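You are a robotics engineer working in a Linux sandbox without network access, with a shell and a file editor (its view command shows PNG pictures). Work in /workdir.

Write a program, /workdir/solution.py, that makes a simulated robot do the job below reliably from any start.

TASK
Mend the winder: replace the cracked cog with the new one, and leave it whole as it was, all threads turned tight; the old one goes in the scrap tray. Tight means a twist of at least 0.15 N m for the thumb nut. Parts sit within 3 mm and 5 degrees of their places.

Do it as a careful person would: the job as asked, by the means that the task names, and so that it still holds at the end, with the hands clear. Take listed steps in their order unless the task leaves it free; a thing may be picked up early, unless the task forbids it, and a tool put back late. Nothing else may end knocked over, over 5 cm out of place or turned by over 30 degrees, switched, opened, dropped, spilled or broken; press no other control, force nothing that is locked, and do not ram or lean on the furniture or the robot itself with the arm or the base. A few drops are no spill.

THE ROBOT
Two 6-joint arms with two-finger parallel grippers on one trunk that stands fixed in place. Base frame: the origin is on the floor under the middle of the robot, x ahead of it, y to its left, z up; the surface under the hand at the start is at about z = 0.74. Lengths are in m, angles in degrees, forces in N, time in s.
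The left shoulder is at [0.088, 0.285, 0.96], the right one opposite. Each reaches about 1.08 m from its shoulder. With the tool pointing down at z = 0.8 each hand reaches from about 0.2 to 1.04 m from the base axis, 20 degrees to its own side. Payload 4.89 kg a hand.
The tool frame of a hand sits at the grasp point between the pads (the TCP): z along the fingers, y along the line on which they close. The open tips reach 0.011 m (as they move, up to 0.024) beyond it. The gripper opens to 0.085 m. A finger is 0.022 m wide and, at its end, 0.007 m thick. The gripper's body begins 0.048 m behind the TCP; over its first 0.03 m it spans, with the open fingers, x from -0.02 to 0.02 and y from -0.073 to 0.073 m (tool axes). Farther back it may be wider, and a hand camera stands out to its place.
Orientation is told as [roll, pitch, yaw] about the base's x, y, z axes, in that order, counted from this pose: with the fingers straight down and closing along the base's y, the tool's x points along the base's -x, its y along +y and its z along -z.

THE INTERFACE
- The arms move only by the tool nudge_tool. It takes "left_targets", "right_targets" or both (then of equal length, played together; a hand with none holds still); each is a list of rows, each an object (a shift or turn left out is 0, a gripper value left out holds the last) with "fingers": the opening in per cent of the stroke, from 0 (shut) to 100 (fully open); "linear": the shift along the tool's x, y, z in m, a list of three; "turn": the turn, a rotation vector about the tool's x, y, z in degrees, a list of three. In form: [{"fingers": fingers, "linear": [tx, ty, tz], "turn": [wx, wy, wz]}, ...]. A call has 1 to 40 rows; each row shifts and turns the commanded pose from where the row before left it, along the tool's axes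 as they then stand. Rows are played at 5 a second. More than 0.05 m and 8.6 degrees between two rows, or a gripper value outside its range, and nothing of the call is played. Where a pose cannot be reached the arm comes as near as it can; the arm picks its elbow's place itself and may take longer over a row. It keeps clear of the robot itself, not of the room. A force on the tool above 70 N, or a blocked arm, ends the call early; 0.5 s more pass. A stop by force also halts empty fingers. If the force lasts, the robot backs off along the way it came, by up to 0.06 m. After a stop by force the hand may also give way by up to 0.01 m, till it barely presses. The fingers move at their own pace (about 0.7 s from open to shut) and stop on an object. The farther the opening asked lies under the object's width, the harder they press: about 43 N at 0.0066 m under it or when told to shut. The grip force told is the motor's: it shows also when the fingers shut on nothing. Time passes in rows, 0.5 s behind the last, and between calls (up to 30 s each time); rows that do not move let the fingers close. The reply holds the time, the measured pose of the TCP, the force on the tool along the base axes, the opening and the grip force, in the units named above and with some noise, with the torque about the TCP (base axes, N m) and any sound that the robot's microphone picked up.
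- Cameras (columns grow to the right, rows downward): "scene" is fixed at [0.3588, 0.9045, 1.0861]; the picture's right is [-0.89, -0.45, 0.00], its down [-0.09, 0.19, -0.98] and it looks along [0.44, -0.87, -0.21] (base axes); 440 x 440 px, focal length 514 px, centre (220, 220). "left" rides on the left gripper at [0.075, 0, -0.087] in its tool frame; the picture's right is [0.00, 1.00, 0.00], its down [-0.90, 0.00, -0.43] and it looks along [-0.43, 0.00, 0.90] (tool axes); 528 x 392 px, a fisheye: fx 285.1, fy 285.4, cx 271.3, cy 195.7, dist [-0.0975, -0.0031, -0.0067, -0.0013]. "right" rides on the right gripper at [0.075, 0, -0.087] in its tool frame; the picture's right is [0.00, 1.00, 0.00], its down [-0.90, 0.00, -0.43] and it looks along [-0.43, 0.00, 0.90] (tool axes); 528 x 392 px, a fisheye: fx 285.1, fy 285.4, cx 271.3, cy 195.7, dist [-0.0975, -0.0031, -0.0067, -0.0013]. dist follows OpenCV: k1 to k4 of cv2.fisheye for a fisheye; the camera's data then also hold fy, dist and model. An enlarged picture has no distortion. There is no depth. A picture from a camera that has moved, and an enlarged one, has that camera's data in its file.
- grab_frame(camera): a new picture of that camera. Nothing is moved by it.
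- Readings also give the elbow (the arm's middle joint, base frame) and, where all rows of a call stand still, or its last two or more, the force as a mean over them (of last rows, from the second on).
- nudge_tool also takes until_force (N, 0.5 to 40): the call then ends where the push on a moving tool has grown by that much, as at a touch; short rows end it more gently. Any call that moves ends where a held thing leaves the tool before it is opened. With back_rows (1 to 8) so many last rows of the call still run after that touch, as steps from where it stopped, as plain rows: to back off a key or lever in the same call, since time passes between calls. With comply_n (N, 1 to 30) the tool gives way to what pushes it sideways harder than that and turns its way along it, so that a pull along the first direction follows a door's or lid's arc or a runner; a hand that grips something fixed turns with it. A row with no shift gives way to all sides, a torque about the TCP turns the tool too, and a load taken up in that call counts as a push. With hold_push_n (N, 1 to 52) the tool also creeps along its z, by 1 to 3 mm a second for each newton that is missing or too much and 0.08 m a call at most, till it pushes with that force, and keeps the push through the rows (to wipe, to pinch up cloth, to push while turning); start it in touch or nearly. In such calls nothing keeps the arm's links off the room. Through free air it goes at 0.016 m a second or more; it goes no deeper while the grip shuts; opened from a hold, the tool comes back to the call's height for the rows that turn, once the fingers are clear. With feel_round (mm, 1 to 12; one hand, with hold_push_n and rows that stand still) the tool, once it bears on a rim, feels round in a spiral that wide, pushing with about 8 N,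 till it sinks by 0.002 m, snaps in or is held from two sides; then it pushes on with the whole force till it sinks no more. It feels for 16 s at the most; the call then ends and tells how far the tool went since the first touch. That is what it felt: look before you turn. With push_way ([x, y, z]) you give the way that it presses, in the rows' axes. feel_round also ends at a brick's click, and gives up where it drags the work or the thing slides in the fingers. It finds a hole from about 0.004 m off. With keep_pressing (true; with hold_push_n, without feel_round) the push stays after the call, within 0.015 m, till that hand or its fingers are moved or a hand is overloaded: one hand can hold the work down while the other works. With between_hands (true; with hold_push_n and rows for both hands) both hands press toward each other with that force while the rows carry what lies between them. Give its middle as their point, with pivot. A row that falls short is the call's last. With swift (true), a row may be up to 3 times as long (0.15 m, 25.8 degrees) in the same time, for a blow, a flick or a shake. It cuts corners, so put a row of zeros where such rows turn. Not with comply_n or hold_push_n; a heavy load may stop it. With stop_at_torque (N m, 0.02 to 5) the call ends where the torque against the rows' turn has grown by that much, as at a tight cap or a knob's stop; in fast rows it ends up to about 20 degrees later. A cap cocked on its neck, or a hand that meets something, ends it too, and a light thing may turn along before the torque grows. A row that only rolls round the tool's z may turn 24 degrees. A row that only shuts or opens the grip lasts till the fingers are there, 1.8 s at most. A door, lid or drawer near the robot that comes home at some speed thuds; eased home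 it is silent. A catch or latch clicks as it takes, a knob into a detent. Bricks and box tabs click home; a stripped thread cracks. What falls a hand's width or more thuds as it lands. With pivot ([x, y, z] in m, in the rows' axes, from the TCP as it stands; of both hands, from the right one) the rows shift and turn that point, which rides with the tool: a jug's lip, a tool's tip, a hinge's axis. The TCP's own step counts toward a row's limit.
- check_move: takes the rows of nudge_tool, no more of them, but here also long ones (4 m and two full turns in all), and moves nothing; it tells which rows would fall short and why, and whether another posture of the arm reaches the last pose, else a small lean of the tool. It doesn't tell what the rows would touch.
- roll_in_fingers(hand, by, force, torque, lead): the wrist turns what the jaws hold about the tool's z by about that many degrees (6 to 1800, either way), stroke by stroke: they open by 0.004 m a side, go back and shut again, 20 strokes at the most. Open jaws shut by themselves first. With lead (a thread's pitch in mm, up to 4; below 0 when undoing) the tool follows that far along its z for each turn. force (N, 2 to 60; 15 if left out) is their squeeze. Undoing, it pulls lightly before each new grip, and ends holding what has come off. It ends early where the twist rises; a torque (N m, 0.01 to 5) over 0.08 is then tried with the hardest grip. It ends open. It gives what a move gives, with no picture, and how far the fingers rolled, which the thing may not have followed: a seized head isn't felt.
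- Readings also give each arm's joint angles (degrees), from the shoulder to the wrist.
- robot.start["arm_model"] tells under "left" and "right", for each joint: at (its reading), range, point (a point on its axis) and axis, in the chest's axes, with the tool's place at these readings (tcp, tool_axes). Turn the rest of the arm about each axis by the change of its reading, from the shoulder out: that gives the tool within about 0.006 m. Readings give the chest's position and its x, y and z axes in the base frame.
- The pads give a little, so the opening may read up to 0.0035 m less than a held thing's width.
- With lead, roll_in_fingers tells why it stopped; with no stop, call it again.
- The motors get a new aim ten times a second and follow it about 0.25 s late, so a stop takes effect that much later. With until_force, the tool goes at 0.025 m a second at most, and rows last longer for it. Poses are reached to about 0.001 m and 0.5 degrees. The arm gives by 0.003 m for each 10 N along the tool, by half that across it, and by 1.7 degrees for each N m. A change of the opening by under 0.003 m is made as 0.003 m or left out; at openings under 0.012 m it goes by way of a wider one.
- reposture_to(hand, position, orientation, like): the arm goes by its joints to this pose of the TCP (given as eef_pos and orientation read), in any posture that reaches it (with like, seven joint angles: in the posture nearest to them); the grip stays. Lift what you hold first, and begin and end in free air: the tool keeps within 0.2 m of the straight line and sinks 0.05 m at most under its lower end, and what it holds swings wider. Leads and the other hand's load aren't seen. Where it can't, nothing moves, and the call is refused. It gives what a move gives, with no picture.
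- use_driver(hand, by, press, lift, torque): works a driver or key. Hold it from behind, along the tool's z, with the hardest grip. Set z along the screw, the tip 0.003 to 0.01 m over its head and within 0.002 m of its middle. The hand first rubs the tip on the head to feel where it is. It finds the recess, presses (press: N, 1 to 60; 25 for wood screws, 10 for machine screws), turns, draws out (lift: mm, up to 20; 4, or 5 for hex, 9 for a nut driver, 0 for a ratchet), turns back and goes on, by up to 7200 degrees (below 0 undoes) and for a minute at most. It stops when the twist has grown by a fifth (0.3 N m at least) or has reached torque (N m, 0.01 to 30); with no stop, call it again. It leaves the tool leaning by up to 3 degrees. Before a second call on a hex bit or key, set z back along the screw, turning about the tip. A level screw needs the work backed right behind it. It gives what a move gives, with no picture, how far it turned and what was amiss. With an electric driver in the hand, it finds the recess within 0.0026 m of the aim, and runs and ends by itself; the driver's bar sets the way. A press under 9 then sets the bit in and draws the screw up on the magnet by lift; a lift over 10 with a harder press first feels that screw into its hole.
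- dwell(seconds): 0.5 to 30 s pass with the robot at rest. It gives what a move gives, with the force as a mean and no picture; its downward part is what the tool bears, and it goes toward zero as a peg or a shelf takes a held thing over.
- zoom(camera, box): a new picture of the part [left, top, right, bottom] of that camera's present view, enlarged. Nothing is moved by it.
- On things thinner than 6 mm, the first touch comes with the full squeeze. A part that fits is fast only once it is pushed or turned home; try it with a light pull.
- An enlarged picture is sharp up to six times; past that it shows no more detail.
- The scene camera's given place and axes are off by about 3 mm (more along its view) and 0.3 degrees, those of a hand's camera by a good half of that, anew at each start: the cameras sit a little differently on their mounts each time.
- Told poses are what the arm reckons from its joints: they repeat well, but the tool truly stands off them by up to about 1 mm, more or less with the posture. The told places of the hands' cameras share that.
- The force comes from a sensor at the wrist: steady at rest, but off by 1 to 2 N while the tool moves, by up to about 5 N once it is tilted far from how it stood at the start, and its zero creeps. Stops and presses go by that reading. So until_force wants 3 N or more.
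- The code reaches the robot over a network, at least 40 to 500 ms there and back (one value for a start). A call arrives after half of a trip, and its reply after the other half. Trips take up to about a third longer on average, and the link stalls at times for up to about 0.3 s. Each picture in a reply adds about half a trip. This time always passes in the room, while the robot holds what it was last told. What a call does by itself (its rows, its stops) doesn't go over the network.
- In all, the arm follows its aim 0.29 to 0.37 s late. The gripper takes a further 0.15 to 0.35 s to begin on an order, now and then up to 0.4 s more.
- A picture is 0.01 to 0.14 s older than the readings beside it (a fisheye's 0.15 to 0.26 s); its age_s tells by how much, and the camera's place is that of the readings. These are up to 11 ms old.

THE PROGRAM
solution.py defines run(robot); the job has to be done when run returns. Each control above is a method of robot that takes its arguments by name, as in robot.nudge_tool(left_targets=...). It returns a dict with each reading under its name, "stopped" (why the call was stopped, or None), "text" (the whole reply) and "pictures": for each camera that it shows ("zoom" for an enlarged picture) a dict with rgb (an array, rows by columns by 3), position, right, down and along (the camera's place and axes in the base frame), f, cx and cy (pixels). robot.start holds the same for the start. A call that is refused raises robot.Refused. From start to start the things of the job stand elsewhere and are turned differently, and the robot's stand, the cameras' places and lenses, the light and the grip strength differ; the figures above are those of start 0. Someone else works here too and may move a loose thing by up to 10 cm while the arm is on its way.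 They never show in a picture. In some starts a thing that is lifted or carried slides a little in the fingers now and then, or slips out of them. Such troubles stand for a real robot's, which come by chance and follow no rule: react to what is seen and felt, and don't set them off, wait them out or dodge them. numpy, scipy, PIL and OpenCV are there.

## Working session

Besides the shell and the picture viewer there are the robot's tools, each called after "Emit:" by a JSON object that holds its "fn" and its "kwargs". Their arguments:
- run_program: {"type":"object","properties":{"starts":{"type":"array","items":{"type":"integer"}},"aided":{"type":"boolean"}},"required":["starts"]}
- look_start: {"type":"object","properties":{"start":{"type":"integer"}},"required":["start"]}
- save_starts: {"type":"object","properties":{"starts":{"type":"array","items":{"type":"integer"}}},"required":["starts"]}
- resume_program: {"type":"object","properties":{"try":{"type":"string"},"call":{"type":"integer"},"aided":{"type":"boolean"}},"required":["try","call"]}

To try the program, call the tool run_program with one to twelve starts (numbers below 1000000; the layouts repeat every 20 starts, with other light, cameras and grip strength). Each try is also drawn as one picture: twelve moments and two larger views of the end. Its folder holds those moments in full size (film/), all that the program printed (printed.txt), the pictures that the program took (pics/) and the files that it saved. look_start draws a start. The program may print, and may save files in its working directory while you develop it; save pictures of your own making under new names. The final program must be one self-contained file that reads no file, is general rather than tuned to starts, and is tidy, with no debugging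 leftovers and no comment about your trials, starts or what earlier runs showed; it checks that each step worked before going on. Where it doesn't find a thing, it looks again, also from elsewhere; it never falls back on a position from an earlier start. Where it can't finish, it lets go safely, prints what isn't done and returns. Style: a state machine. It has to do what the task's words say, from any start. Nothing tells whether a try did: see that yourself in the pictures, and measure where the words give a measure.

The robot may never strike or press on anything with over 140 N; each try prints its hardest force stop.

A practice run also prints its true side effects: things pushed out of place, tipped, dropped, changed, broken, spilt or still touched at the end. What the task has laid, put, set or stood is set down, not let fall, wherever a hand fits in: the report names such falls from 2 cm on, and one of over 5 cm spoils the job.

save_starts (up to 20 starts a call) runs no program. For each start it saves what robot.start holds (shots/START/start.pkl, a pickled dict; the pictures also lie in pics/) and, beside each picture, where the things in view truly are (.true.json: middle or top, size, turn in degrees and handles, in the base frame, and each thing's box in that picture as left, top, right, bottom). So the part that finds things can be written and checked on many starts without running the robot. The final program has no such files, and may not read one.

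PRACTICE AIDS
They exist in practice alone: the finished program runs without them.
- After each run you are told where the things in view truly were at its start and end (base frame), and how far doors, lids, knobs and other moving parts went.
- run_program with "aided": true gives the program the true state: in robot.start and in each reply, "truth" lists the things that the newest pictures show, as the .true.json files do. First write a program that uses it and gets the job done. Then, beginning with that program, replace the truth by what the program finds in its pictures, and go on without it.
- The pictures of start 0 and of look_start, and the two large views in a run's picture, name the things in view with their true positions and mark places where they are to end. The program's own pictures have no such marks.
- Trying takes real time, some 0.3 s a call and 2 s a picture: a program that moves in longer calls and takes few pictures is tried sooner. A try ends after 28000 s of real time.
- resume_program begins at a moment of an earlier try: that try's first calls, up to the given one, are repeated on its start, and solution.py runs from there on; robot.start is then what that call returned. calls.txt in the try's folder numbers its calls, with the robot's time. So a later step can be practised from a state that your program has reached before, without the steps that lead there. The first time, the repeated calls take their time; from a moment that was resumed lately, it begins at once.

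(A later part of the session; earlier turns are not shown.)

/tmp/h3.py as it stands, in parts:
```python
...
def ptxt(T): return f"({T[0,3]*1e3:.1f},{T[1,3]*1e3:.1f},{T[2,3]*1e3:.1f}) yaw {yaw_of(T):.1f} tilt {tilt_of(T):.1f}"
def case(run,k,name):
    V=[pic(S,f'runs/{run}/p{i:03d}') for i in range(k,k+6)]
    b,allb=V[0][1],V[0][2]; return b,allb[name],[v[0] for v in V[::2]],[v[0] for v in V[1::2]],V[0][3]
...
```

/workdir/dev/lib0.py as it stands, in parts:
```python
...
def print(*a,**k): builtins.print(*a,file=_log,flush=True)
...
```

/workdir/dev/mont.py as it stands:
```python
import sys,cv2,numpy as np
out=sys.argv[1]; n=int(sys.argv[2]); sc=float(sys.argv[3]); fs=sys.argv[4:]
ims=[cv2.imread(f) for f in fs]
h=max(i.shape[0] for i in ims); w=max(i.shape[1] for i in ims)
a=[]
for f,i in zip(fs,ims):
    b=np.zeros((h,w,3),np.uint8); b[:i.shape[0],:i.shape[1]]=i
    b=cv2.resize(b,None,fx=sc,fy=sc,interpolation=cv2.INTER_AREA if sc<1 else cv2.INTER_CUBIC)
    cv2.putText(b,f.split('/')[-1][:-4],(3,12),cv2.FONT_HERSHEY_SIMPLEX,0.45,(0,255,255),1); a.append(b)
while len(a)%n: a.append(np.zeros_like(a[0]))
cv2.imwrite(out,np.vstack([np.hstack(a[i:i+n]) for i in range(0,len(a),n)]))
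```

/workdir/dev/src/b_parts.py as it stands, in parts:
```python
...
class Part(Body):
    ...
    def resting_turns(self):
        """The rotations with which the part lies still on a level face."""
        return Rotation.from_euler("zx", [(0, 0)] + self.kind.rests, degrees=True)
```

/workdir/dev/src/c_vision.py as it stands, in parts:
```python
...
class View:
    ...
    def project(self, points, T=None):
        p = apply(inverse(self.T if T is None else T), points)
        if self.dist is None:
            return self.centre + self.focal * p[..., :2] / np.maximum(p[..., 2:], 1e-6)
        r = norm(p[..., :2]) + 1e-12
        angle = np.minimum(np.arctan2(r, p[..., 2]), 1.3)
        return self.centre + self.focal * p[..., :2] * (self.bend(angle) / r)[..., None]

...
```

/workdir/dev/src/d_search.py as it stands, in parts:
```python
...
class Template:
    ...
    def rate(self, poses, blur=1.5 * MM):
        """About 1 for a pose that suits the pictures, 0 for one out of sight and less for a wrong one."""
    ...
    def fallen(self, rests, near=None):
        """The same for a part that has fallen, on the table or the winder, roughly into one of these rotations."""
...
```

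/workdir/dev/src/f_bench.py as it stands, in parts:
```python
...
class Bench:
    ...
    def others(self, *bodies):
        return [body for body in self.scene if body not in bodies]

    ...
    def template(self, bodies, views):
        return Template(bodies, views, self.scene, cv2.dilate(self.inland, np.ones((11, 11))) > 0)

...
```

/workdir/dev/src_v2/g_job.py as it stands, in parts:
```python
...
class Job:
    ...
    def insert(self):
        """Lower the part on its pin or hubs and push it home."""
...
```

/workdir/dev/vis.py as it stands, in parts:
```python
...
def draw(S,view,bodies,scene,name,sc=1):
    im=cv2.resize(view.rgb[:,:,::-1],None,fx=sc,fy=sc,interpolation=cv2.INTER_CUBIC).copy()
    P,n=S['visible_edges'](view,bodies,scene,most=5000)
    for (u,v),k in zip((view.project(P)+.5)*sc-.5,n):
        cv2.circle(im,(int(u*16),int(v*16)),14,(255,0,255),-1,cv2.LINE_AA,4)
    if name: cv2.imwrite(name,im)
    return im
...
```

```bash
cd /workdir; cat dev/src/z_dev.py; cat /tmp/h3.py /tmp/h4.py; cat dev/vis.py
```

```text
# ================================================================ DEV HOOKS
import json, pickle, time, traceback, base64, zlib
np.set_printoptions(precision=2, suppress=True, linewidth=220)
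_log = open("log.txt", "w")
def log(*a): print(*a, file=_log, flush=True)
DEV = dict(calls=0, t=0, pic=0, truth={}, job=None)
OPTS = {}
#OPTS#
class Proxy:
    def __init__(s, r): s._r = r; s.start = r.start; s.Refused = r.Refused
    def __getattr__(s, n):
        f = getattr(s._r, n)
        def g(**k):
            r = f(**k); DEV["calls"] += 1; DEV["t"] = r.get("t", DEV["t"])
            if r.get("truth"): DEV["truth"] = r["truth"]
            return r
        return g
def ptxt(T): return f"({T[0,3]*1e3:.1f},{T[1,3]*1e3:.1f},{T[2,3]*1e3:.1f}) yaw {yaw_of(T):.1f} tilt {tilt_of(T):.1f}"
def wrapm(cls, name, after):
    f = getattr(cls, name)
    def g(self, *a, **k):
        t = time.process_time(); r = f(self, *a, **k); after(self, r, time.process_time() - t, *a, **k); return r
    g.__name__ = name; setattr(cls, name, g)
def _play(s, r, dt, rows, **o):
    ex = " | ".join(l for l in s.text.split("\n") if l.startswith(("heard", "the left", "the right")))
    if o or s.stopped or ex or OPTS.get("verbose") or len(rows) in (4, 5):
        e = (s.tool - s.aim)[:3, 3] * 1e3
        log(f"      play#{DEV['calls']} {len(rows)} {o or ''} tool {s.tool[:3,3]*1e3} yaw {lean_and_yaw(s.tool)[2]:.1f} e {e} F {s.force} M {s.moment} w {s.opening*1e3:.1f}", (s.stopped or "")[:18], (s.stopped or "")[30:60], ex[:90])
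wrapm(Arm, "play", _play)
def _look(s, v, dt, point=None, size=None):
    DEV["pic"] += 1; v.tag = f"p{DEV['pic']:03d}"
    j = DEV["job"]
    d = {k: x for k, x in v.__dict__.items() if k in ("told", "T", "focal", "centre", "dist")}
    cv2.imwrite(v.tag + ".png", v.rgb[:, :, ::-1])
    pickle.dump(dict(view=d, tool=s.tool, w=float(s.opening), side=s.side, truth=DEV["truth"], state=DEV.get("state"), held=s.held and s.held.name, scene={b.name: (b.T, getattr(b, "seated", None)) for b in j.bench.scene}), open(v.tag + ".pkl", "wb"))
wrapm(Arm, "look", _look)
_fit = fit
def fit(views, bodies, scene, freedom, *a, **k):
    T0 = bodies[0].T; r = _fit(views, bodies, scene, freedom, *a, **k); DEV.setdefault("shares", []).append(round(float(r), 2)); return r
def shares(): r = DEV.get("shares", []); DEV["shares"] = []; return r
def tags(vs): return ",".join(v.tag for v in vs)
wrapm(Bench, "measure", lambda s, r, dt, b, v, *a: log(f"    measure {b[0].name} {tags(v)} {r} {shares()} {ptxt(b[0].T)} {dt:.1f}s"))
wrapm(Bench, "find", lambda s, r, dt, b, v, *a: log(f"    find {b[0].name} {tags(v)} {r} {shares()} {ptxt(b[0].T)} {dt:.1f}s"))
wrapm(Bench, "missing", lambda s, r, dt, v, a: log(f"    missing {v.tag} {[b[0].name for b in r]} {shares()} {dt:.1f}s"))
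TN = {"crank": "crank", "core": "yarn core", "left nut": "thumb nut", "right nut": "thumb nut", "cover": "gear cover", "old cog": "cracked cog", "new cog": "cog"}
def truth_of(p):
    c = [t for t in DEV["truth"] if t["name"] == TN[p.name]]
    return c and (lambda t: f"TRUE {np.array(t['centre'])*1e3} yaw {t['yaw']} tilt {t['tilt']} z {t['foot_top_z']}")(min(c, key=lambda t: norm(np.array(t["centre"]) - p.middle)))
wrapm(Bench, "spots", lambda s, r, dt, p, v: log(f"    spots {p.name} {tags(v)} {[(x*1e3).round().tolist() for x in r]} {truth_of(p)} {dt:.1f}s"))
wrapm(Bench, "identify", lambda s, r, dt, p, spot, w, c: log(f"    identify {p.name} {tags(w)} spot {spot*1e3} {r} {sorted(shares())[::-1][:4]} rate {s.template([p], w).rate(p.T[None])} {ptxt(p.T)} mid {(p.points.min(0)+p.points.max(0))*500} seated {p.seated} {truth_of(p)} {dt:.1f}s"))
wrapm(Bench, "measure_grip", lambda s, r, dt, arm, g, v: log(f"    grip {tags(v)} {r} {shares()} off {ptxt(g.T @ arm.in_hand)} {dt:.1f}s"))
wrapm(Bench, "grasp", lambda s, r, dt, arm, p, u=False: log(f"    grasp {arm.side} {u}", r and (r.pinch.point, r.upright, lean_and_yaw(p.T @ r.T)), f"{dt:.1f}s"))
wrapm(Bench, "free_place", lambda s, r, dt, *a: log(f"    place", r is not None and ptxt(inverse(s.base.T) @ r), f"{dt:.1f}s"))
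wrapm(Arm, "tug", lambda s, r, dt: log("    tug", r))
_play0 = Arm.play
def _play_drop(s, rows, **o):
    """simulated slips: open the fingers part way through a carry"""
    import random
    rnd = DEV.setdefault("rnd", random.Random(int(abs(DEV["start"]["left_eef_pos"][0]) * 1e4) + OPTS.get("seed", 0)))
    p = OPTS.get("drop", 0) * (DEV.get("dropped", {}).get((DEV["job"].task, s.held and s.held.name), 0) < 1)
    if s.held and not o and len(rows) > 4 and DEV.get("state") in ("put_down", "fit_part", "scrap") and rnd.random() < p:
        DEV.setdefault("dropped", {})[DEV["job"].task, s.held.name] = 1
        k = rnd.randrange(min(len(rows), 38) - 1); rows = [dict(r) for r in rows[:k + 3]]; rows[k]["fingers"] = s.per_cent(s.opening + 0.008)
        held = s.held; _play0(s, rows); s.aim = s.tool
        log(f"   INJECT row {k}"); raise Dropped("injected")
    return _play0(s, rows, **o)
Arm.play = _play_drop
def snapshot(j):
    b = j.bench
    arms = {a.side: dict(aim=a.aim, mount=a.mount, held=a.held and a.held.name, in_hand=a.in_hand, grip_width=a.grip_width) for a in (j.left, j.right)}
    return dict(arms=arms, arm=j.arm.side, steps=list(j.steps), task=j.task, part=j.part and j.part.name, tries=j.tries, secured=j.secured, calls=DEV["calls"],
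                grasp=j.grasp and (j.part.kind.pinches.index(j.grasp.pinch) if j.grasp.pinch in j.part.kind.pinches else 0, j.grasp.T, j.grasp.upright, j.grasp.play), off=zlib.compress(np.minimum(b.inland/.003,60).astype(np.uint8).tobytes()), untouched={n: p.untouched for n, p in b.parts.items()},
                scene=[(x.name, x.T, getattr(x, "seat", None), getattr(x, "seated", None)) for x in b.scene], start=DEV["start"])
def restore(j, d):
    b = j.bench; allb = {x.name: x for x in [b.base, b.gear, b.tray, b.leaflet, *b.parts.values()]}
    b.scene = []
    for n, T, seat, seated in d["scene"]:
        x = allb[n]; x.T = T; b.scene.append(x)
        if seat is not None: x.seat, x.seated = seat, seated
    b.inland = np.frombuffer(zlib.decompress(d["off"]), np.uint8).reshape(Terrain.SIZE) * .003; j.secured = d["secured"]
    for n, u in d["untouched"].items(): b.parts[n].untouched = u
    for a in (j.left, j.right):
        e = d["arms"][a.side]; a.aim, a.mount, a.in_hand, a.grip_width = e["aim"], e["mount"], e["in_hand"], e["grip_width"]; a.held = e["held"] and allb[e["held"]]; a.tool = a.aim
    j.arm = getattr(j, d["arm"]); j.steps, j.task, j.tries = d["steps"], d["task"], d["tries"]; j.part = d["part"] and allb[d["part"]]
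    if d["grasp"]: j.grasp = Grasp(j.part.kind.pinches[d["grasp"][0]], *d["grasp"][1:])
    DEV["calls"] = d["calls"]
def _jobrun(self):
    DEV["job"] = self; state = self.survey; snaps = {}
    if "resume" in OPTS:
        restore(self, OPTS["resume"]); state = getattr(self, OPTS["resume"]["state"]); self.arm.rest()
    while state:
        DEV["state"] = state.__name__
        log(f"[#{DEV['calls']} t{DEV['t']:.0f}] {state.__name__} {self.task} {self.part and self.part.name} {self.arm.side} tries {self.tries}")
        snaps[DEV["calls"]] = dict(snapshot(self), state=state.__name__); pickle.dump(snaps, open("snaps.pkl", "wb"))
        try:
            h = OPTS.get("hook") and OPTS["hook"](self, state.__name__)
            if h == "stop": return
            state = h or state()
        except Dropped as e:
            log("   DROPPED", e, ptxt(self.part.T)); state = self.recover
    log("FINISHED", f"t{DEV['t']:.0f}")
Job.run = _jobrun
_run = run
def run(robot):
    p = Proxy(robot)
    if "resume" in OPTS: p.start = OPTS["resume"]["start"]
    DEV["start"] = {k: x for k, x in p.start.items() if k not in ("pictures", "truth")}
    DEV["start"]["pictures"] = {c: dict(p.start["pictures"][c], rgb=np.zeros((392, 528, 0), np.uint8)) for c in ("left", "right")}
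    try: _run(p)
    except Exception:
        log(traceback.format_exc()); print(traceback.format_exc()[-600:])
import sys,time; sys.path.insert(0,'dev')
from vis import *
exec(source('abcdefg')); S=globals()
np.set_printoptions(precision=2,suppress=True,linewidth=200)
def ptxt(T): return f"({T[0,3]*1e3:.1f},{T[1,3]*1e3:.1f},{T[2,3]*1e3:.1f}) yaw {yaw_of(T):.1f} tilt {tilt_of(T):.1f}"
def case(run,k,name):
    V=[pic(S,f'runs/{run}/p{i:03d}') for i in range(k,k+6)]
    b,allb=V[0][1],V[0][2]; return b,allb[name],[v[0] for v in V[::2]],[v[0] for v in V[1::2]],V[0][3]
if __name__=='__main__':
  ims=[]
  for run,k,name,spot in (('020_start2',29,'core',(484.09,46.86,722.6)),('020_start16',63,'core',(565.55,72.16,759.33)),('020_start11',151,'crank',(631.43,136.06,740.6))):
    b,p,W,C,d=case(run,k,name); spot=np.array(spot)*1e-3
    G=b.guesses(p,spot,W); t=b.template([p],W); scene=b.others(p); best=(0,None)
    for T in G[:6]:
        p.T=T; s0=ptxt(T); m0=p.middle*1e3
        sweep(C,[p],scene,5*MM); r1=fit(C,[p],scene,[3,3,3,8,8,8],reaches=(4,3,2,1.4)); s1=ptxt(p.T)
        p.T=T; r2=fit(C,[p],scene,[8,8,8,15,15,15],reaches=(8,7,6,5,4,4,3,3,2,1.4,1,.7))
        print(name,f'{t.rate(T[None])[0]:.2f}',m0,s0,'->',f'{r1:.2f}',s1,'|',f'{r2:.2f}',ptxt(p.T),f'{t.rate(p.T[None])[0]:.2f}')
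        if r2>best[0]: best=(r2,p.T)
    p.T=best[1]; ims.append(np.hstack([cv2.resize(draw(S,v,[p],scene,None),(480,480)) for v in C]))
  cv2.imwrite('/tmp/m.png',np.vstack(ims))
import sys,re,glob; sys.path.insert(0,'/tmp')
from h3 import *
import h3
_ev=evidence; EV=[]
def ev(v,b,s):
    r=_ev(v,b,s); EV.append((round(r[0]),round(float(r[1]),2),round(tilt_of(b.T)))); return r
h3.S['evidence']=ev
cases=[]
for f in sorted(sum([glob.glob(f'runs/{a}/log.txt') for a in sys.argv[3:]],[])):
    seen=set()
    for l in open(f):
        m=re.match(r'\s+identify (.*?) p(\d+),.*spot \[(.*?)\] (True|False).*TRUE \[(.*?)\] yaw (\S+) tilt (\d+)',l)
        if m:
            spot=np.array(m[3].split(),float); tr=np.array(m[5].split(),float)
            key=(m[1],tuple(tr),tuple((spot/25).round()))
            if key not in seen: seen.add(key); cases.append((f.split('/')[1],int(m[2]),m[1],spot,tr,int(m[7])))
for run,k,name,spot,tr,tilt in cases[int(sys.argv[1])::int(sys.argv[2])]:
    b,p,W,C,d=case(run,k,name); t0=time.process_time(); EV.clear()
    r=b.identify(p,spot*1e-3,W,C); mid=(p.points.min(0)+p.points.max(0))*500
    e=norm((mid-tr)[:2]); ok=(r and e<6 and abs(tilt_of(p.T)-tilt)<5) or (not r and norm((spot-tr)[:2])>40)
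    print('ok ' if ok else 'BAD',run,k,name,f'spot off {norm(spot-tr):.0f}',r,f'e {mid-tr} tilt {tilt_of(p.T):.0f}/{tilt} rate {b.template([p],W).rate(p.T[None])[0]:.2f}' if r else '',sorted(set(EV))[::-1][:4],f'{time.process_time()-t0:.0f}s',flush=True)
import json,glob,sys,os,pickle
import numpy as np,cv2
def source(names='abc'):
    return ''.join(open(f).read() for f in sorted(glob.glob('/workdir/dev/src/[%s]_*.py'%names)))
def load(f):
    f=f[:-4] if f.endswith('.png') else f
    p=json.load(open(f+'.json')); p['rgb']=cv2.imread(f+'.png')[:,:,::-1]; return p
def draw(S,view,bodies,scene,name,sc=1):
    im=cv2.resize(view.rgb[:,:,::-1],None,fx=sc,fy=sc,interpolation=cv2.INTER_CUBIC).copy()
    P,n=S['visible_edges'](view,bodies,scene,most=5000)
    for (u,v),k in zip((view.project(P)+.5)*sc-.5,n):
        cv2.circle(im,(int(u*16),int(v*16)),14,(255,0,255),-1,cv2.LINE_AA,4)
    if name: cv2.imwrite(name,im)
    return im
def tool_of(p):
    from scipy.spatial.transform import Rotation
    T=np.eye(4); T[:3,:3]=Rotation.from_euler('xyz',p['ori'],degrees=True).as_matrix()@np.diag([-1,1,-1]); T[:3,3]=p['pos']; return T
def mkview(S,f,M=np.eye(4)):
    p=load(f); v=S['View'](p,M,S['Body']('g',S['gripper_shape'](round(p['w'],3),False),tool_of(p))); v.truth=p.get('truth'); return v
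def true_bodies(S,s):
    tr=json.load(open(f'/workdir/out/sv{s}/truth.json')); up=S['upright']; Body=S['Body']
    W=up([*tr['gear cover']['centre'][:2],0.74])
    def B(n,sh,y,z): return Body(n,sh,W@S['pose']([0,y*1e-3,z*1e-3]))
    bs=[B('base',S['BASE'],0,0),B('gear',S['GEAR'],30,24),B('old',S['cog_shape']('yellow'),-48.4,24),B('cover',S['COVER'],0,36),B('n1',S['NUT'],106.5,45),B('n2',S['NUT'],-106.5,45),B('core',S['CORE'],-48.4,54),B('crank',S['CRANK'],30,55)]
    bs.append(Body('new',S['cog_shape']('white'),up([*tr['cog']['centre'][:2],0.74],tr['cog']['yaw']+90)))
    bs.append(Body('tray',S['TRAY'],up([*tr['scrap tray']['centre'][:2],0.74],tr['scrap tray']['yaw'])))
    return {b.name:b for b in bs},tr
def pic(S,f):
    """a logged picture: view, bodies dict, record"""
    d=pickle.load(open(f+'.pkl','rb')); V=S['View']; v=V.__new__(V); v.__dict__.update(d['view']); v.rgb=np.ascontiguousarray(cv2.imread(f+'.png')[:,:,::-1])
    v._slopes={}; v._hsv=None; v.tag=os.path.basename(f); v.gripper=S['Body']('g',S['gripper_shape'](round(d['w'],3),False),d['tool'])
    b=S['Bench'](); allb={x.name:x for x in [b.base,b.gear,b.tray,b.leaflet,*b.parts.values()]}
    for n,(T,seated) in d['scene'].items():
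        n={'base':'winder'}.get(n,n); allb[n].T=T; b.scene.append(allb[n])
        if seated is not None: allb[n].seated=seated
    return v,b,allb,d
```

```bash
cd /workdir; for s in 0 12 19; do echo "=== $s"; ls runs/021_start$s | head -20 | tr '\n' ' '; grep -n "" runs/021_start$s/log.txt | awk '/fit_part.*crank|DROPPED.*crank/{f=1} f' | grep -v " play " | cut -c1-220 | head -60; done
```

```text
=== 0
calls.txt film film.png log.txt p001.pkl p001.png p002.pkl p002.png p003.pkl p003.png p004.pkl p004.png p005.pkl p005.png p006.pkl p006.png p007.pkl p007.png p008.pkl p008.png 333:[#465 t1021] fit_part fit crank left tries 1
334:   DROPPED the crank slipped out of the fingers (658.4,291.2,815.5) yaw -0.5 tilt 0.3
335:[#466 t1023] recover fit crank left tries 2
336:      play#468 5  tool [658.6 291.5 904.7] yaw -90.5 e [-0.22  0.01  0.4 ] F [-0.9 -0.3 -0.5] M [ 0.09 -0.07 -0.04] w 45.9   
337:[#468 t1027] search fit crank left tries 2
338:    spots crank p093,p094,p095 [[630.0, 341.0, 772.0], [742.0, 250.0, 778.0], [761.0, 330.0, 760.0], [476.0, 164.0, 778.0], [785.0, 253.0, 765.0], [468.0, -33.0, 775.0]] TRUE [629. 344. 768.] yaw 2.0 tilt 92 z [0.735
339:    identify crank p096,p098,p100 spot [630.19 341.25 772.41] False [0.35, 0.32, 0.31, 0.29] rate [-0.84] (658.4,291.2,815.5) yaw -0.5 tilt 0.3 mid [658.46 308.73 839.52] seated False TRUE [629. 344. 768.] yaw 2.0 ti
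340:    identify crank p102,p104,p106 spot [742.14 250.04 777.68] False [0.71, 0.55, 0.49, 0.48] rate [-0.45] (658.4,291.2,815.5) yaw -0.5 tilt 0.3 mid [658.46 308.73 839.52] seated False TRUE [629. 344. 768.] yaw 2.0 ti
341:    identify crank p108,p110,p112 spot [761.4  330.14 760.4 ] False [0.25, 0.25, 0.23, 0.23] rate [-0.45] (658.4,291.2,815.5) yaw -0.5 tilt 0.3 mid [658.46 308.73 839.52] seated False TRUE [629. 344. 768.] yaw 2.0 ti
342:    identify crank p114,p116,p118 spot [476.09 163.51 777.5 ] False [0.46, 0.29, 0.26, 0.25] rate [-0.2] (658.4,291.2,815.5) yaw -0.5 tilt 0.3 mid [658.46 308.73 839.52] seated False TRUE [629. 344. 768.] yaw 2.0 til
343:    identify crank p120,p122,p124 spot [658.7  308.72 839.53] False [0.32, 0.26, 0.23, 0.22] rate [-0.73] (658.4,291.2,815.5) yaw -0.5 tilt 0.3 mid [658.46 308.73 839.52] seated False TRUE [629. 344. 768.] yaw 2.0 ti
344:    spots crank p126,p127,p128,p129 [[627.0, 317.0, 785.0], [768.0, 274.0, 772.0]] TRUE [629. 344. 768.] yaw 2.0 tilt 92 z [0.735, 0.802] 7.8s
345:    identify crank p130,p132,p134 spot [627.48 317.43 784.82] False [0.45, 0.41, 0.38, 0.37] rate [-0.81] (658.4,291.2,815.5) yaw -0.5 tilt 0.3 mid [658.46 308.73 839.52] seated False TRUE [629. 344. 768.] yaw 2.0 ti
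346:    identify crank p136,p138,p140 spot [767.57 274.32 772.49] False [0.56, 0.45, 0.43, 0.35] rate [-0.44] (658.4,291.2,815.5) yaw -0.5 tilt 0.3 mid [658.46 308.73 839.52] seated False TRUE [629. 344. 768.] yaw 2.0 ti
347:    identify crank p142,p144,p146 spot [658.7  308.72 839.53] False [0.4, 0.31, 0.31, 0.3] rate [-0.73] (658.4,291.2,815.5) yaw -0.5 tilt 0.3 mid [658.46 308.73 839.52] seated False TRUE [629. 344. 768.] yaw 2.0 tilt
348:    spots crank p148,p149,p150,p151 [[627.0, 340.0, 779.0], [398.0, 351.0, 825.0], [681.0, -371.0, 828.0], [380.0, 303.0, 833.0]] TRUE [629. 344. 768.] yaw 2.0 tilt 92 z [0.735, 0.802] 8.8s
349:    identify crank p152,p154,p156 spot [627.14 339.82 779.31] False [0.4, 0.32, 0.32, 0.3] rate [-0.83] (658.4,291.2,815.5) yaw -0.5 tilt 0.3 mid [658.46 308.73 839.52] seated False TRUE [629. 344. 768.] yaw 2.0 tilt
350:    identify crank p158,p160,p162 spot [398.19 350.58 825.42] False [0.21, 0.18, 0.17, 0.16] rate [-0.46] (658.4,291.2,815.5) yaw -0.5 tilt 0.3 mid [658.46 308.73 839.52] seated False TRUE [629. 344. 768.] yaw 2.0 ti
351:    identify crank p164,p166,p168 spot [ 681.06 -371.04  828.16] False [0.38, 0.34, 0.33, 0.33] rate [0.] (658.4,291.2,815.5) yaw -0.5 tilt 0.3 mid [658.46 308.73 839.52] seated False TRUE [629. 344. 768.] yaw 2.0 ti
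352:    identify crank p170,p172,p174 spot [380.06 303.44 833.48] False [0.19, 0.15, 0.13, 0.12] rate [-0.46] (658.4,291.2,815.5) yaw -0.5 tilt 0.3 mid [658.46 308.73 839.52] seated False TRUE [629. 344. 768.] yaw 2.0 ti
353:    identify crank p176,p178,p180 spot [658.7  308.72 839.53] False [0.27, 0.25, 0.23, 0.22] rate [-0.75] (658.4,291.2,815.5) yaw -0.5 tilt 0.3 mid [658.46 308.73 839.52] seated False TRUE [629. 344. 768.] yaw 2.0 ti
354:      play#609 4  tool [ 658.9  269.  1050.3] yaw 90.1 e [0.02 0.03 0.32] F [-1.  -0.7 -1.7] M [ 0.15 -0.09 -0.05] w 84.8   
=== 12
calls.txt film film.png log.txt p001.pkl p001.png p002.pkl p002.png p003.pkl p003.png p004.pkl p004.png p005.pkl p005.png p006.pkl p006.png p007.pkl p007.png p008.pkl p008.png 425:[#564 t1306] fit_part fit crank left tries 1
426:   DROPPED the crank slipped out of the fingers (738.6,138.9,819.1) yaw -0.5 tilt 0.2
427:[#565 t1309] recover fit crank left tries 2
428:      play#567 5  tool [738.4 138.8 906.8] yaw -90.5 e [-0.51  0.11 -0.1 ] F [ 0.  -0.2 -1.2] M [-0.02  0.02 -0.02] w 46.0   
429:[#567 t1313] search fit crank left tries 2
430:    spots crank p134,p135,p136 [[734.0, 171.0, 791.0], [815.0, 150.0, 781.0], [819.0, 85.0, 764.0], [541.0, 379.0, 780.0], [509.0, 181.0, 770.0], [561.0, 182.0, 834.0], [507.0, -50.0, 770.0]] TRUE [734. 179. 790.] ya
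431:    identify crank p137,p139,p141 spot [733.88 170.8  791.04] True [0.55, 0.52, 0.49, 0.43] rate [0.46] (747.6,156.5,804.0) yaw 88.5 tilt 117.4 mid [732.71 176.55 791.93] seated False TRUE [734. 179. 790.] yaw 0.0 ti
432:[#582 t1346] judge fit crank left tries 3
433:[#582 t1346] locate fit crank left tries 3
434:    grasp left True None 0.0s
435:    grasp right True None 0.0s
436:    grasp left False None 3.4s
437:    grasp right False None 3.9s
438:    grasp left True None 0.0s
439:    grasp right True None 0.0s
440:    grasp left False None 4.1s
441:    grasp right False None 3.3s
442:[#582 t1346] search fit crank left tries 4
443:    spots crank p143,p144,p145 [[733.0, 171.0, 793.0], [820.0, 176.0, 764.0], [820.0, 137.0, 774.0], [532.0, 401.0, 775.0], [535.0, 145.0, 769.0]] TRUE [734. 179. 790.] yaw 0.0 tilt 116 z [0.763, 0.818] 5.4s
444:    identify crank p146,p148,p150 spot [732.81 170.79 793.23] True [0.65, 0.6, 0.53, 0.46] rate [0.46] (748.3,156.3,803.8) yaw 89.8 tilt 114.0 mid [732.97 176.82 792.59] seated False TRUE [734. 179. 790.] yaw 0.0 til
445:[#597 t1413] judge fit crank left tries 5
446:[#597 t1413] locate fit crank left tries 5
447:    grasp left True None 0.0s
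448:    grasp right True None 0.0s
449:    grasp left False None 3.0s
450:    grasp right False None 3.2s
451:    grasp left True None 0.0s
452:    grasp right True None 0.0s
453:    grasp left False None 3.7s
454:    grasp right False None 3.2s
455:[#597 t1413] search fit crank left tries 6
456:    spots crank p152,p153,p154 [[733.0, 171.0, 791.0], [816.0, 143.0, 781.0], [548.0, 381.0, 814.0], [526.0, -45.0, 771.0]] TRUE [734. 179. 790.] yaw 0.0 tilt 116 z [0.763, 0.818] 6.0s
457:    identify crank p155,p157,p159 spot [733.07 171.08 790.69] True [0.65, 0.6, 0.52, 0.49] rate [0.45] (748.2,156.2,803.5) yaw 89.6 tilt 113.9 mid [732.96 176.74 792.33] seated False TRUE [734. 179. 790.] yaw 0.0 til
458:[#612 t1481] judge fit crank left tries 7
459:[#612 t1481] locate fit crank left tries 7
460:    grasp left True None 0.0s
461:    grasp right True None 0.0s
462:    grasp left False None 3.1s
463:    grasp right False None 3.8s
464:    grasp left True None 0.0s
465:    grasp right True None 0.0s
466:    grasp left False None 3.5s
467:    grasp right False None 3.2s
468:[#612 t1481] search fit crank left tries 8
469:    spots crank p161,p162,p163 [[733.0, 171.0, 791.0], [819.0, 175.0, 769.0], [818.0, 100.0, 778.0], [530.0, 402.0, 772.0], [527.0, -45.0, 771.0]] TRUE [734. 179. 790.] yaw 0.0 tilt 116 z [0.763, 0.818] 6.3s
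470:    identify crank p164,p166,p168 spot [733.32 170.96 790.67] True [0.64, 0.59, 0.49, 0.47] rate [0.46] (748.0,156.5,804.2) yaw 89.0 tilt 116.1 mid [732.9  176.74 792.53] seated False TRUE [734. 179. 790.] yaw 0.0 ti
471:[#627 t1550] judge fit crank left tries 9
472:[#627 t1550] locate fit crank left tries 9
473:    grasp left True None 0.0s
474:    grasp right True None 0.0s
475:    grasp left False None 4.3s
476:    grasp right False None 4.2s
477:    grasp left True None 0.0s
478:    grasp right True None 0.0s
479:    grasp left False None 4.3s
480:    grasp right False None 4.4s
481:[#627 t1550] search fit crank left tries 10
482:    spots crank p170,p171,p172 [[733.0, 171.0, 791.0], [816.0, 145.0, 782.0], [537.0, 392.0, 793.0], [535.0, 145.0, 770.0], [552.0, 196.0, 827.0], [807.0, 243.0, 756.0]] TRUE [734. 179. 790.] yaw 0.0 tilt 116 z [0.76
483:    identify crank p173,p175,p177 spot [733.02 171.   791.03] False [0.3, 0.29, 0.28, 0.27] rate [0.45] (748.0,156.5,804.2) yaw 89.0 tilt 116.1 mid [732.9  176.74 792.53] seated False TRUE [734. 179. 790.] yaw 0.0 ti
484:    identify crank p179,p181,p183 spot [816.27 145.01 781.51] False [0.41, 0.38, 0.37, 0.34] rate [0.37] (748.0,156.5,804.2) yaw 89.0 tilt 116.1 mid [732.9  176.74 792.53] seated False TRUE [734. 179. 790.] yaw 0.0 t
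=== 19
calls.txt film film.png log.txt p001.pkl p001.png p002.pkl p002.png p003.pkl p003.png p004.pkl p004.png p005.pkl p005.png p006.pkl p006.png p007.pkl p007.png p008.pkl p008.png 347:[#465 t998] fit_part fit crank left tries 1
348:   DROPPED the crank slipped out of the fingers (574.4,308.8,788.8) yaw 15.8 tilt 0.1
349:[#466 t1001] recover fit crank left tries 2
350:      play#468 5  tool [574.2 308.8 876.5] yaw -74.2 e [-0.23  0.1  -0.5 ] F [1.  0.8 0.4] M [-0.1   0.14 -0.02] w 45.9   
351:[#468 t1004] search fit crank left tries 2
352:    spots crank p092,p093,p094 [[537.0, 328.0, 765.0], [408.0, 267.0, 765.0], [421.0, -2.0, 769.0], [634.0, -27.0, 777.0], [421.0, 47.0, 826.0]] TRUE [527. 324. 751.] yaw -107.0 tilt 90 z [0.734, 0.767] 5.7s
353:    identify crank p095,p097,p099 spot [536.54 327.51 765.21] False [0.38, 0.37, 0.33, 0.32] rate [-0.83] (574.4,308.8,788.8) yaw 15.8 tilt 0.1 mid [571.43 325.58 812.83] seated False TRUE [527. 324. 751.] yaw -107.0
354:    identify crank p101,p103,p105 spot [407.66 266.81 765.31] False [0.2, 0.19, 0.18, 0.18] rate [-0.5] (574.4,308.8,788.8) yaw 15.8 tilt 0.1 mid [571.43 325.58 812.83] seated False TRUE [527. 324. 751.] yaw -107.0 t
355:    identify crank p107,p109,p111 spot [421.19  -1.94 769.18] False [0.48, 0.23, 0.19, 0.18] rate [-0.07] (574.4,308.8,788.8) yaw 15.8 tilt 0.1 mid [571.43 325.58 812.83] seated False TRUE [527. 324. 751.] yaw -107.0
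356:    identify crank p113,p115,p117 spot [633.7  -26.83 776.76] False [0.28, 0.28, 0.24, 0.2] rate [-0.09] (574.4,308.8,788.8) yaw 15.8 tilt 0.1 mid [571.43 325.58 812.83] seated False TRUE [527. 324. 751.] yaw -107.0 
357:    identify crank p119,p121,p123 spot [569.72 325.61 812.83] False [0.31, 0.28, 0.28, 0.27] rate [-0.9] (574.4,308.8,788.8) yaw 15.8 tilt 0.1 mid [571.43 325.58 812.83] seated False TRUE [527. 324. 751.] yaw -107.0 
358:    spots crank p125,p126,p127,p128 [[539.0, 311.0, 774.0], [728.0, 294.0, 768.0]] TRUE [527. 324. 751.] yaw -107.0 tilt 90 z [0.734, 0.767] 8.2s
359:    identify crank p129,p131,p133 spot [539.46 311.15 773.89] False [0.49, 0.4, 0.39, 0.34] rate [-0.82] (574.4,308.8,788.8) yaw 15.8 tilt 0.1 mid [571.43 325.58 812.83] seated False TRUE [527. 324. 751.] yaw -107.0 
360:    identify crank p135,p137,p139 spot [728.11 293.71 768.17] False [0.39, 0.35, 0.34, 0.34] rate [-0.36] (574.4,308.8,788.8) yaw 15.8 tilt 0.1 mid [571.43 325.58 812.83] seated False TRUE [527. 324. 751.] yaw -107.0
361:    identify crank p141,p143,p145 spot [569.72 325.61 812.83] False [0.3, 0.3, 0.29, 0.28] rate [-0.9] (574.4,308.8,788.8) yaw 15.8 tilt 0.1 mid [571.43 325.58 812.83] seated False TRUE [527. 324. 751.] yaw -107.0 ti
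362:    spots crank p147,p148,p149,p150 [[539.0, 320.0, 764.0], [409.0, 354.0, 846.0], [732.0, -406.0, 799.0], [346.0, -41.0, 770.0]] TRUE [527. 324. 751.] yaw -107.0 tilt 90 z [0.734, 0.767] 9.8s
363:    identify crank p151,p153,p155 spot [538.69 320.48 764.  ] False [0.47, 0.43, 0.37, 0.36] rate [-0.82] (574.4,308.8,788.8) yaw 15.8 tilt 0.1 mid [571.43 325.58 812.83] seated False TRUE [527. 324. 751.] yaw -107.0
364:    identify crank p157,p159,p161 spot [409.3  354.08 845.58] False [0.32, 0.31, 0.31, 0.29] rate [-0.55] (574.4,308.8,788.8) yaw 15.8 tilt 0.1 mid [571.43 325.58 812.83] seated False TRUE [527. 324. 751.] yaw -107.0
365:    identify crank p163,p165,p167 spot [ 731.64 -405.55  799.46] False [0.6, 0.36, 0.35, 0.32] rate [0.] (574.4,308.8,788.8) yaw 15.8 tilt 0.1 mid [571.43 325.58 812.83] seated False TRUE [527. 324. 751.] yaw -107.0 
366:    identify crank p169,p171,p173 spot [345.54 -41.44 770.39] False [0.28, 0.21, 0.14, 0.14] rate [0.] (574.4,308.8,788.8) yaw 15.8 tilt 0.1 mid [571.43 325.58 812.83] seated False TRUE [527. 324. 751.] yaw -107.0 ti
367:    identify crank p175,p177,p179 spot [569.72 325.61 812.83] False [0.31, 0.28, 0.27, 0.27] rate [-0.91] (574.4,308.8,788.8) yaw 15.8 tilt 0.1 mid [571.43 325.58 812.83] seated False TRUE [527. 324. 751.] yaw -107.0
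368:      play#609 4  tool [ 569.6  286.2 1050. ] yaw 90.0 e [-0.43  0.57  0.03] F [1.5 0.2 0.1] M [-0.02  0.2   0.  ] w 85.3   
```

```bash
cd /workdir; python3 dev/mont.py /tmp/m.png 3 1 runs/021_start0/p097.png runs/021_start0/p099.png runs/021_start0/p101.png runs/021_start12/p138.png runs/021_start12/p140.png runs/021_start12/p142.png runs/021_start19/p096.png runs/021_start19/p098.png runs/021_start19/p100.png; python3 -c "
import cv2; print(cv2.imread('/tmp/m.png').shape)"
```

```text
(1584, 1584, 3)
```

View /tmp/m.png

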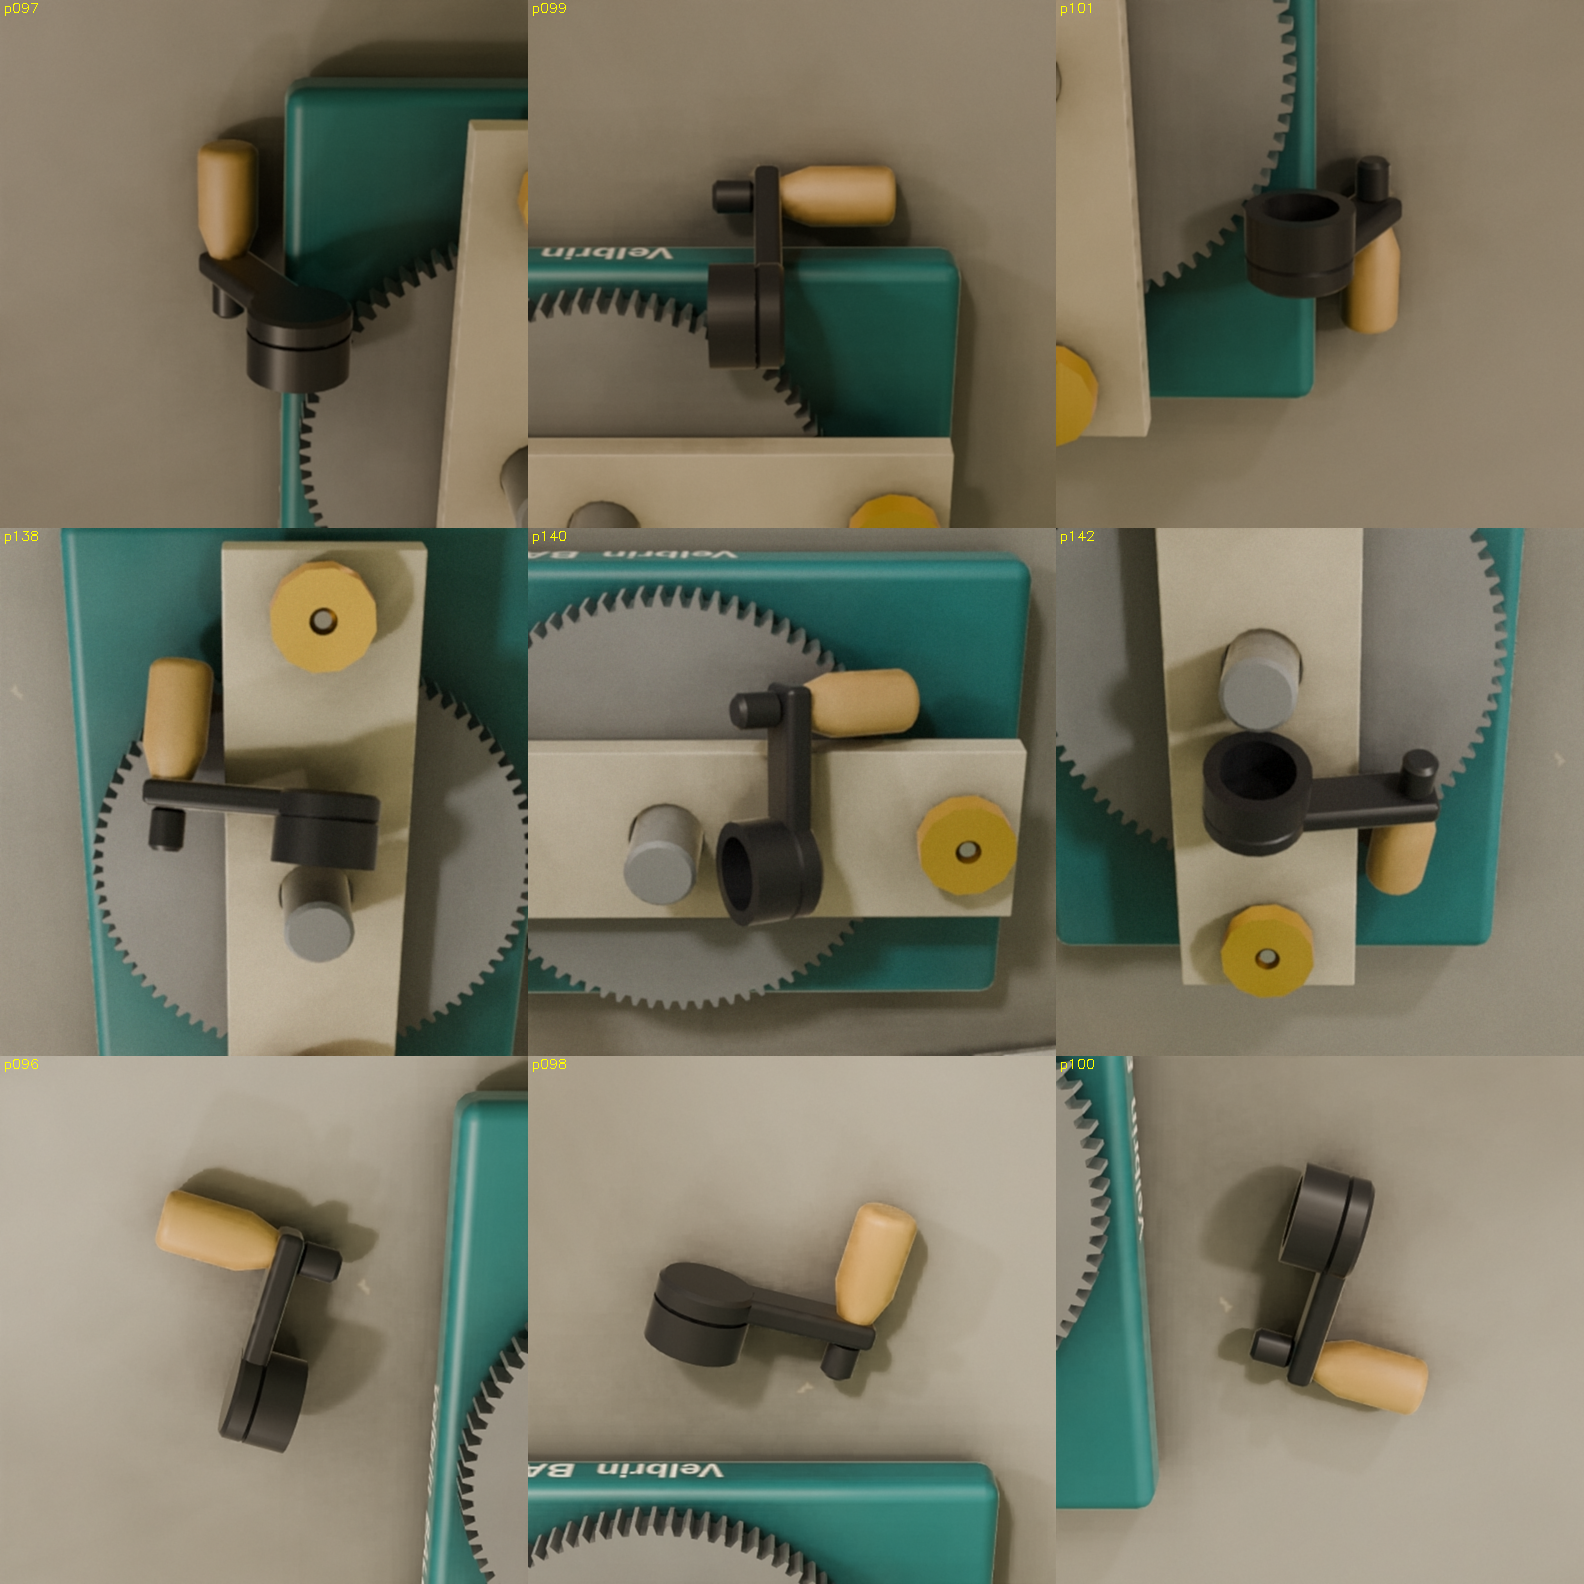

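```bash
cd /workdir; export OMP_NUM_THREADS=1 OPENBLAS_NUM_THREADS=1; cat > /tmp/k1.py <<'E'
import sys; sys.path.insert(0,'/tmp')
from h3 import *
ims=[]
for run,k,spot in (('021_start0',96,(630.19,341.25,772.41)),('021_start19',95,(536.54,327.51,765.21)),('021_start12',137,(733.88,170.8,791.04))):
    b,p,W,C,d=case(run,k,'crank'); spot=np.array(spot)*1e-3
    t=b.template([p],W); scene=b.others(p)
    G=t.fallen(p.resting_turns(),spot)
    for T in G: print(run,f'{t.rate(T[None])[0]:.2f}',ptxt(T))
    p.T=G[0]
    row=[cv2.resize(draw(S,v,[p],scene,None),(400,400)) for v in C[:2]]
    for v,m in list(zip(W,t.maps))[:2]:
        u,w=v.project(spot).astype(int)
        im=np.dstack([m['black'],m['tan'],m['tan']]); im=((im+.6)/1.6*255).astype(np.uint8)
        row.append(cv2.resize(im[w-60:w+60,u-60:u+60],(400,400)))
    ims.append(np.hstack(row))
cv2.imwrite('/tmp/m.png',np.vstack(ims))
E
python3 /tmp/k1.py
```

```text
021_start0 0.71 (645.0,317.8,766.0) yaw 37.8 tilt 38.3
021_start0 0.66 (650.2,328.0,758.5) yaw 28.1 tilt 34.8
021_start0 0.65 (640.2,326.6,765.7) yaw 25.8 tilt 7.8
021_start0 0.51 (636.8,325.9,767.0) yaw -64.2 tilt 9.6
021_start0 0.49 (633.9,327.1,749.9) yaw -76.5 tilt 15.6
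021_start0 0.45 (645.5,333.6,765.2) yaw 103.6 tilt 26.5
021_start19 0.82 (549.0,303.9,748.9) yaw -2.0 tilt 47.8
021_start19 0.71 (543.9,309.6,745.0) yaw 1.8 tilt 22.6
021_start19 0.43 (546.5,319.9,748.8) yaw 155.4 tilt 44.7
021_start19 0.41 (542.1,327.8,741.9) yaw 168.9 tilt 11.1
021_start19 0.40 (543.2,323.8,740.3) yaw 158.6 tilt 1.7
021_start12 0.90 (755.2,160.3,786.5) yaw 65.3 tilt 30.6
021_start12 0.80 (750.3,163.6,780.4) yaw 68.1 tilt 5.4
021_start12 0.49 (748.1,157.2,803.8) yaw 85.3 tilt 131.1
```

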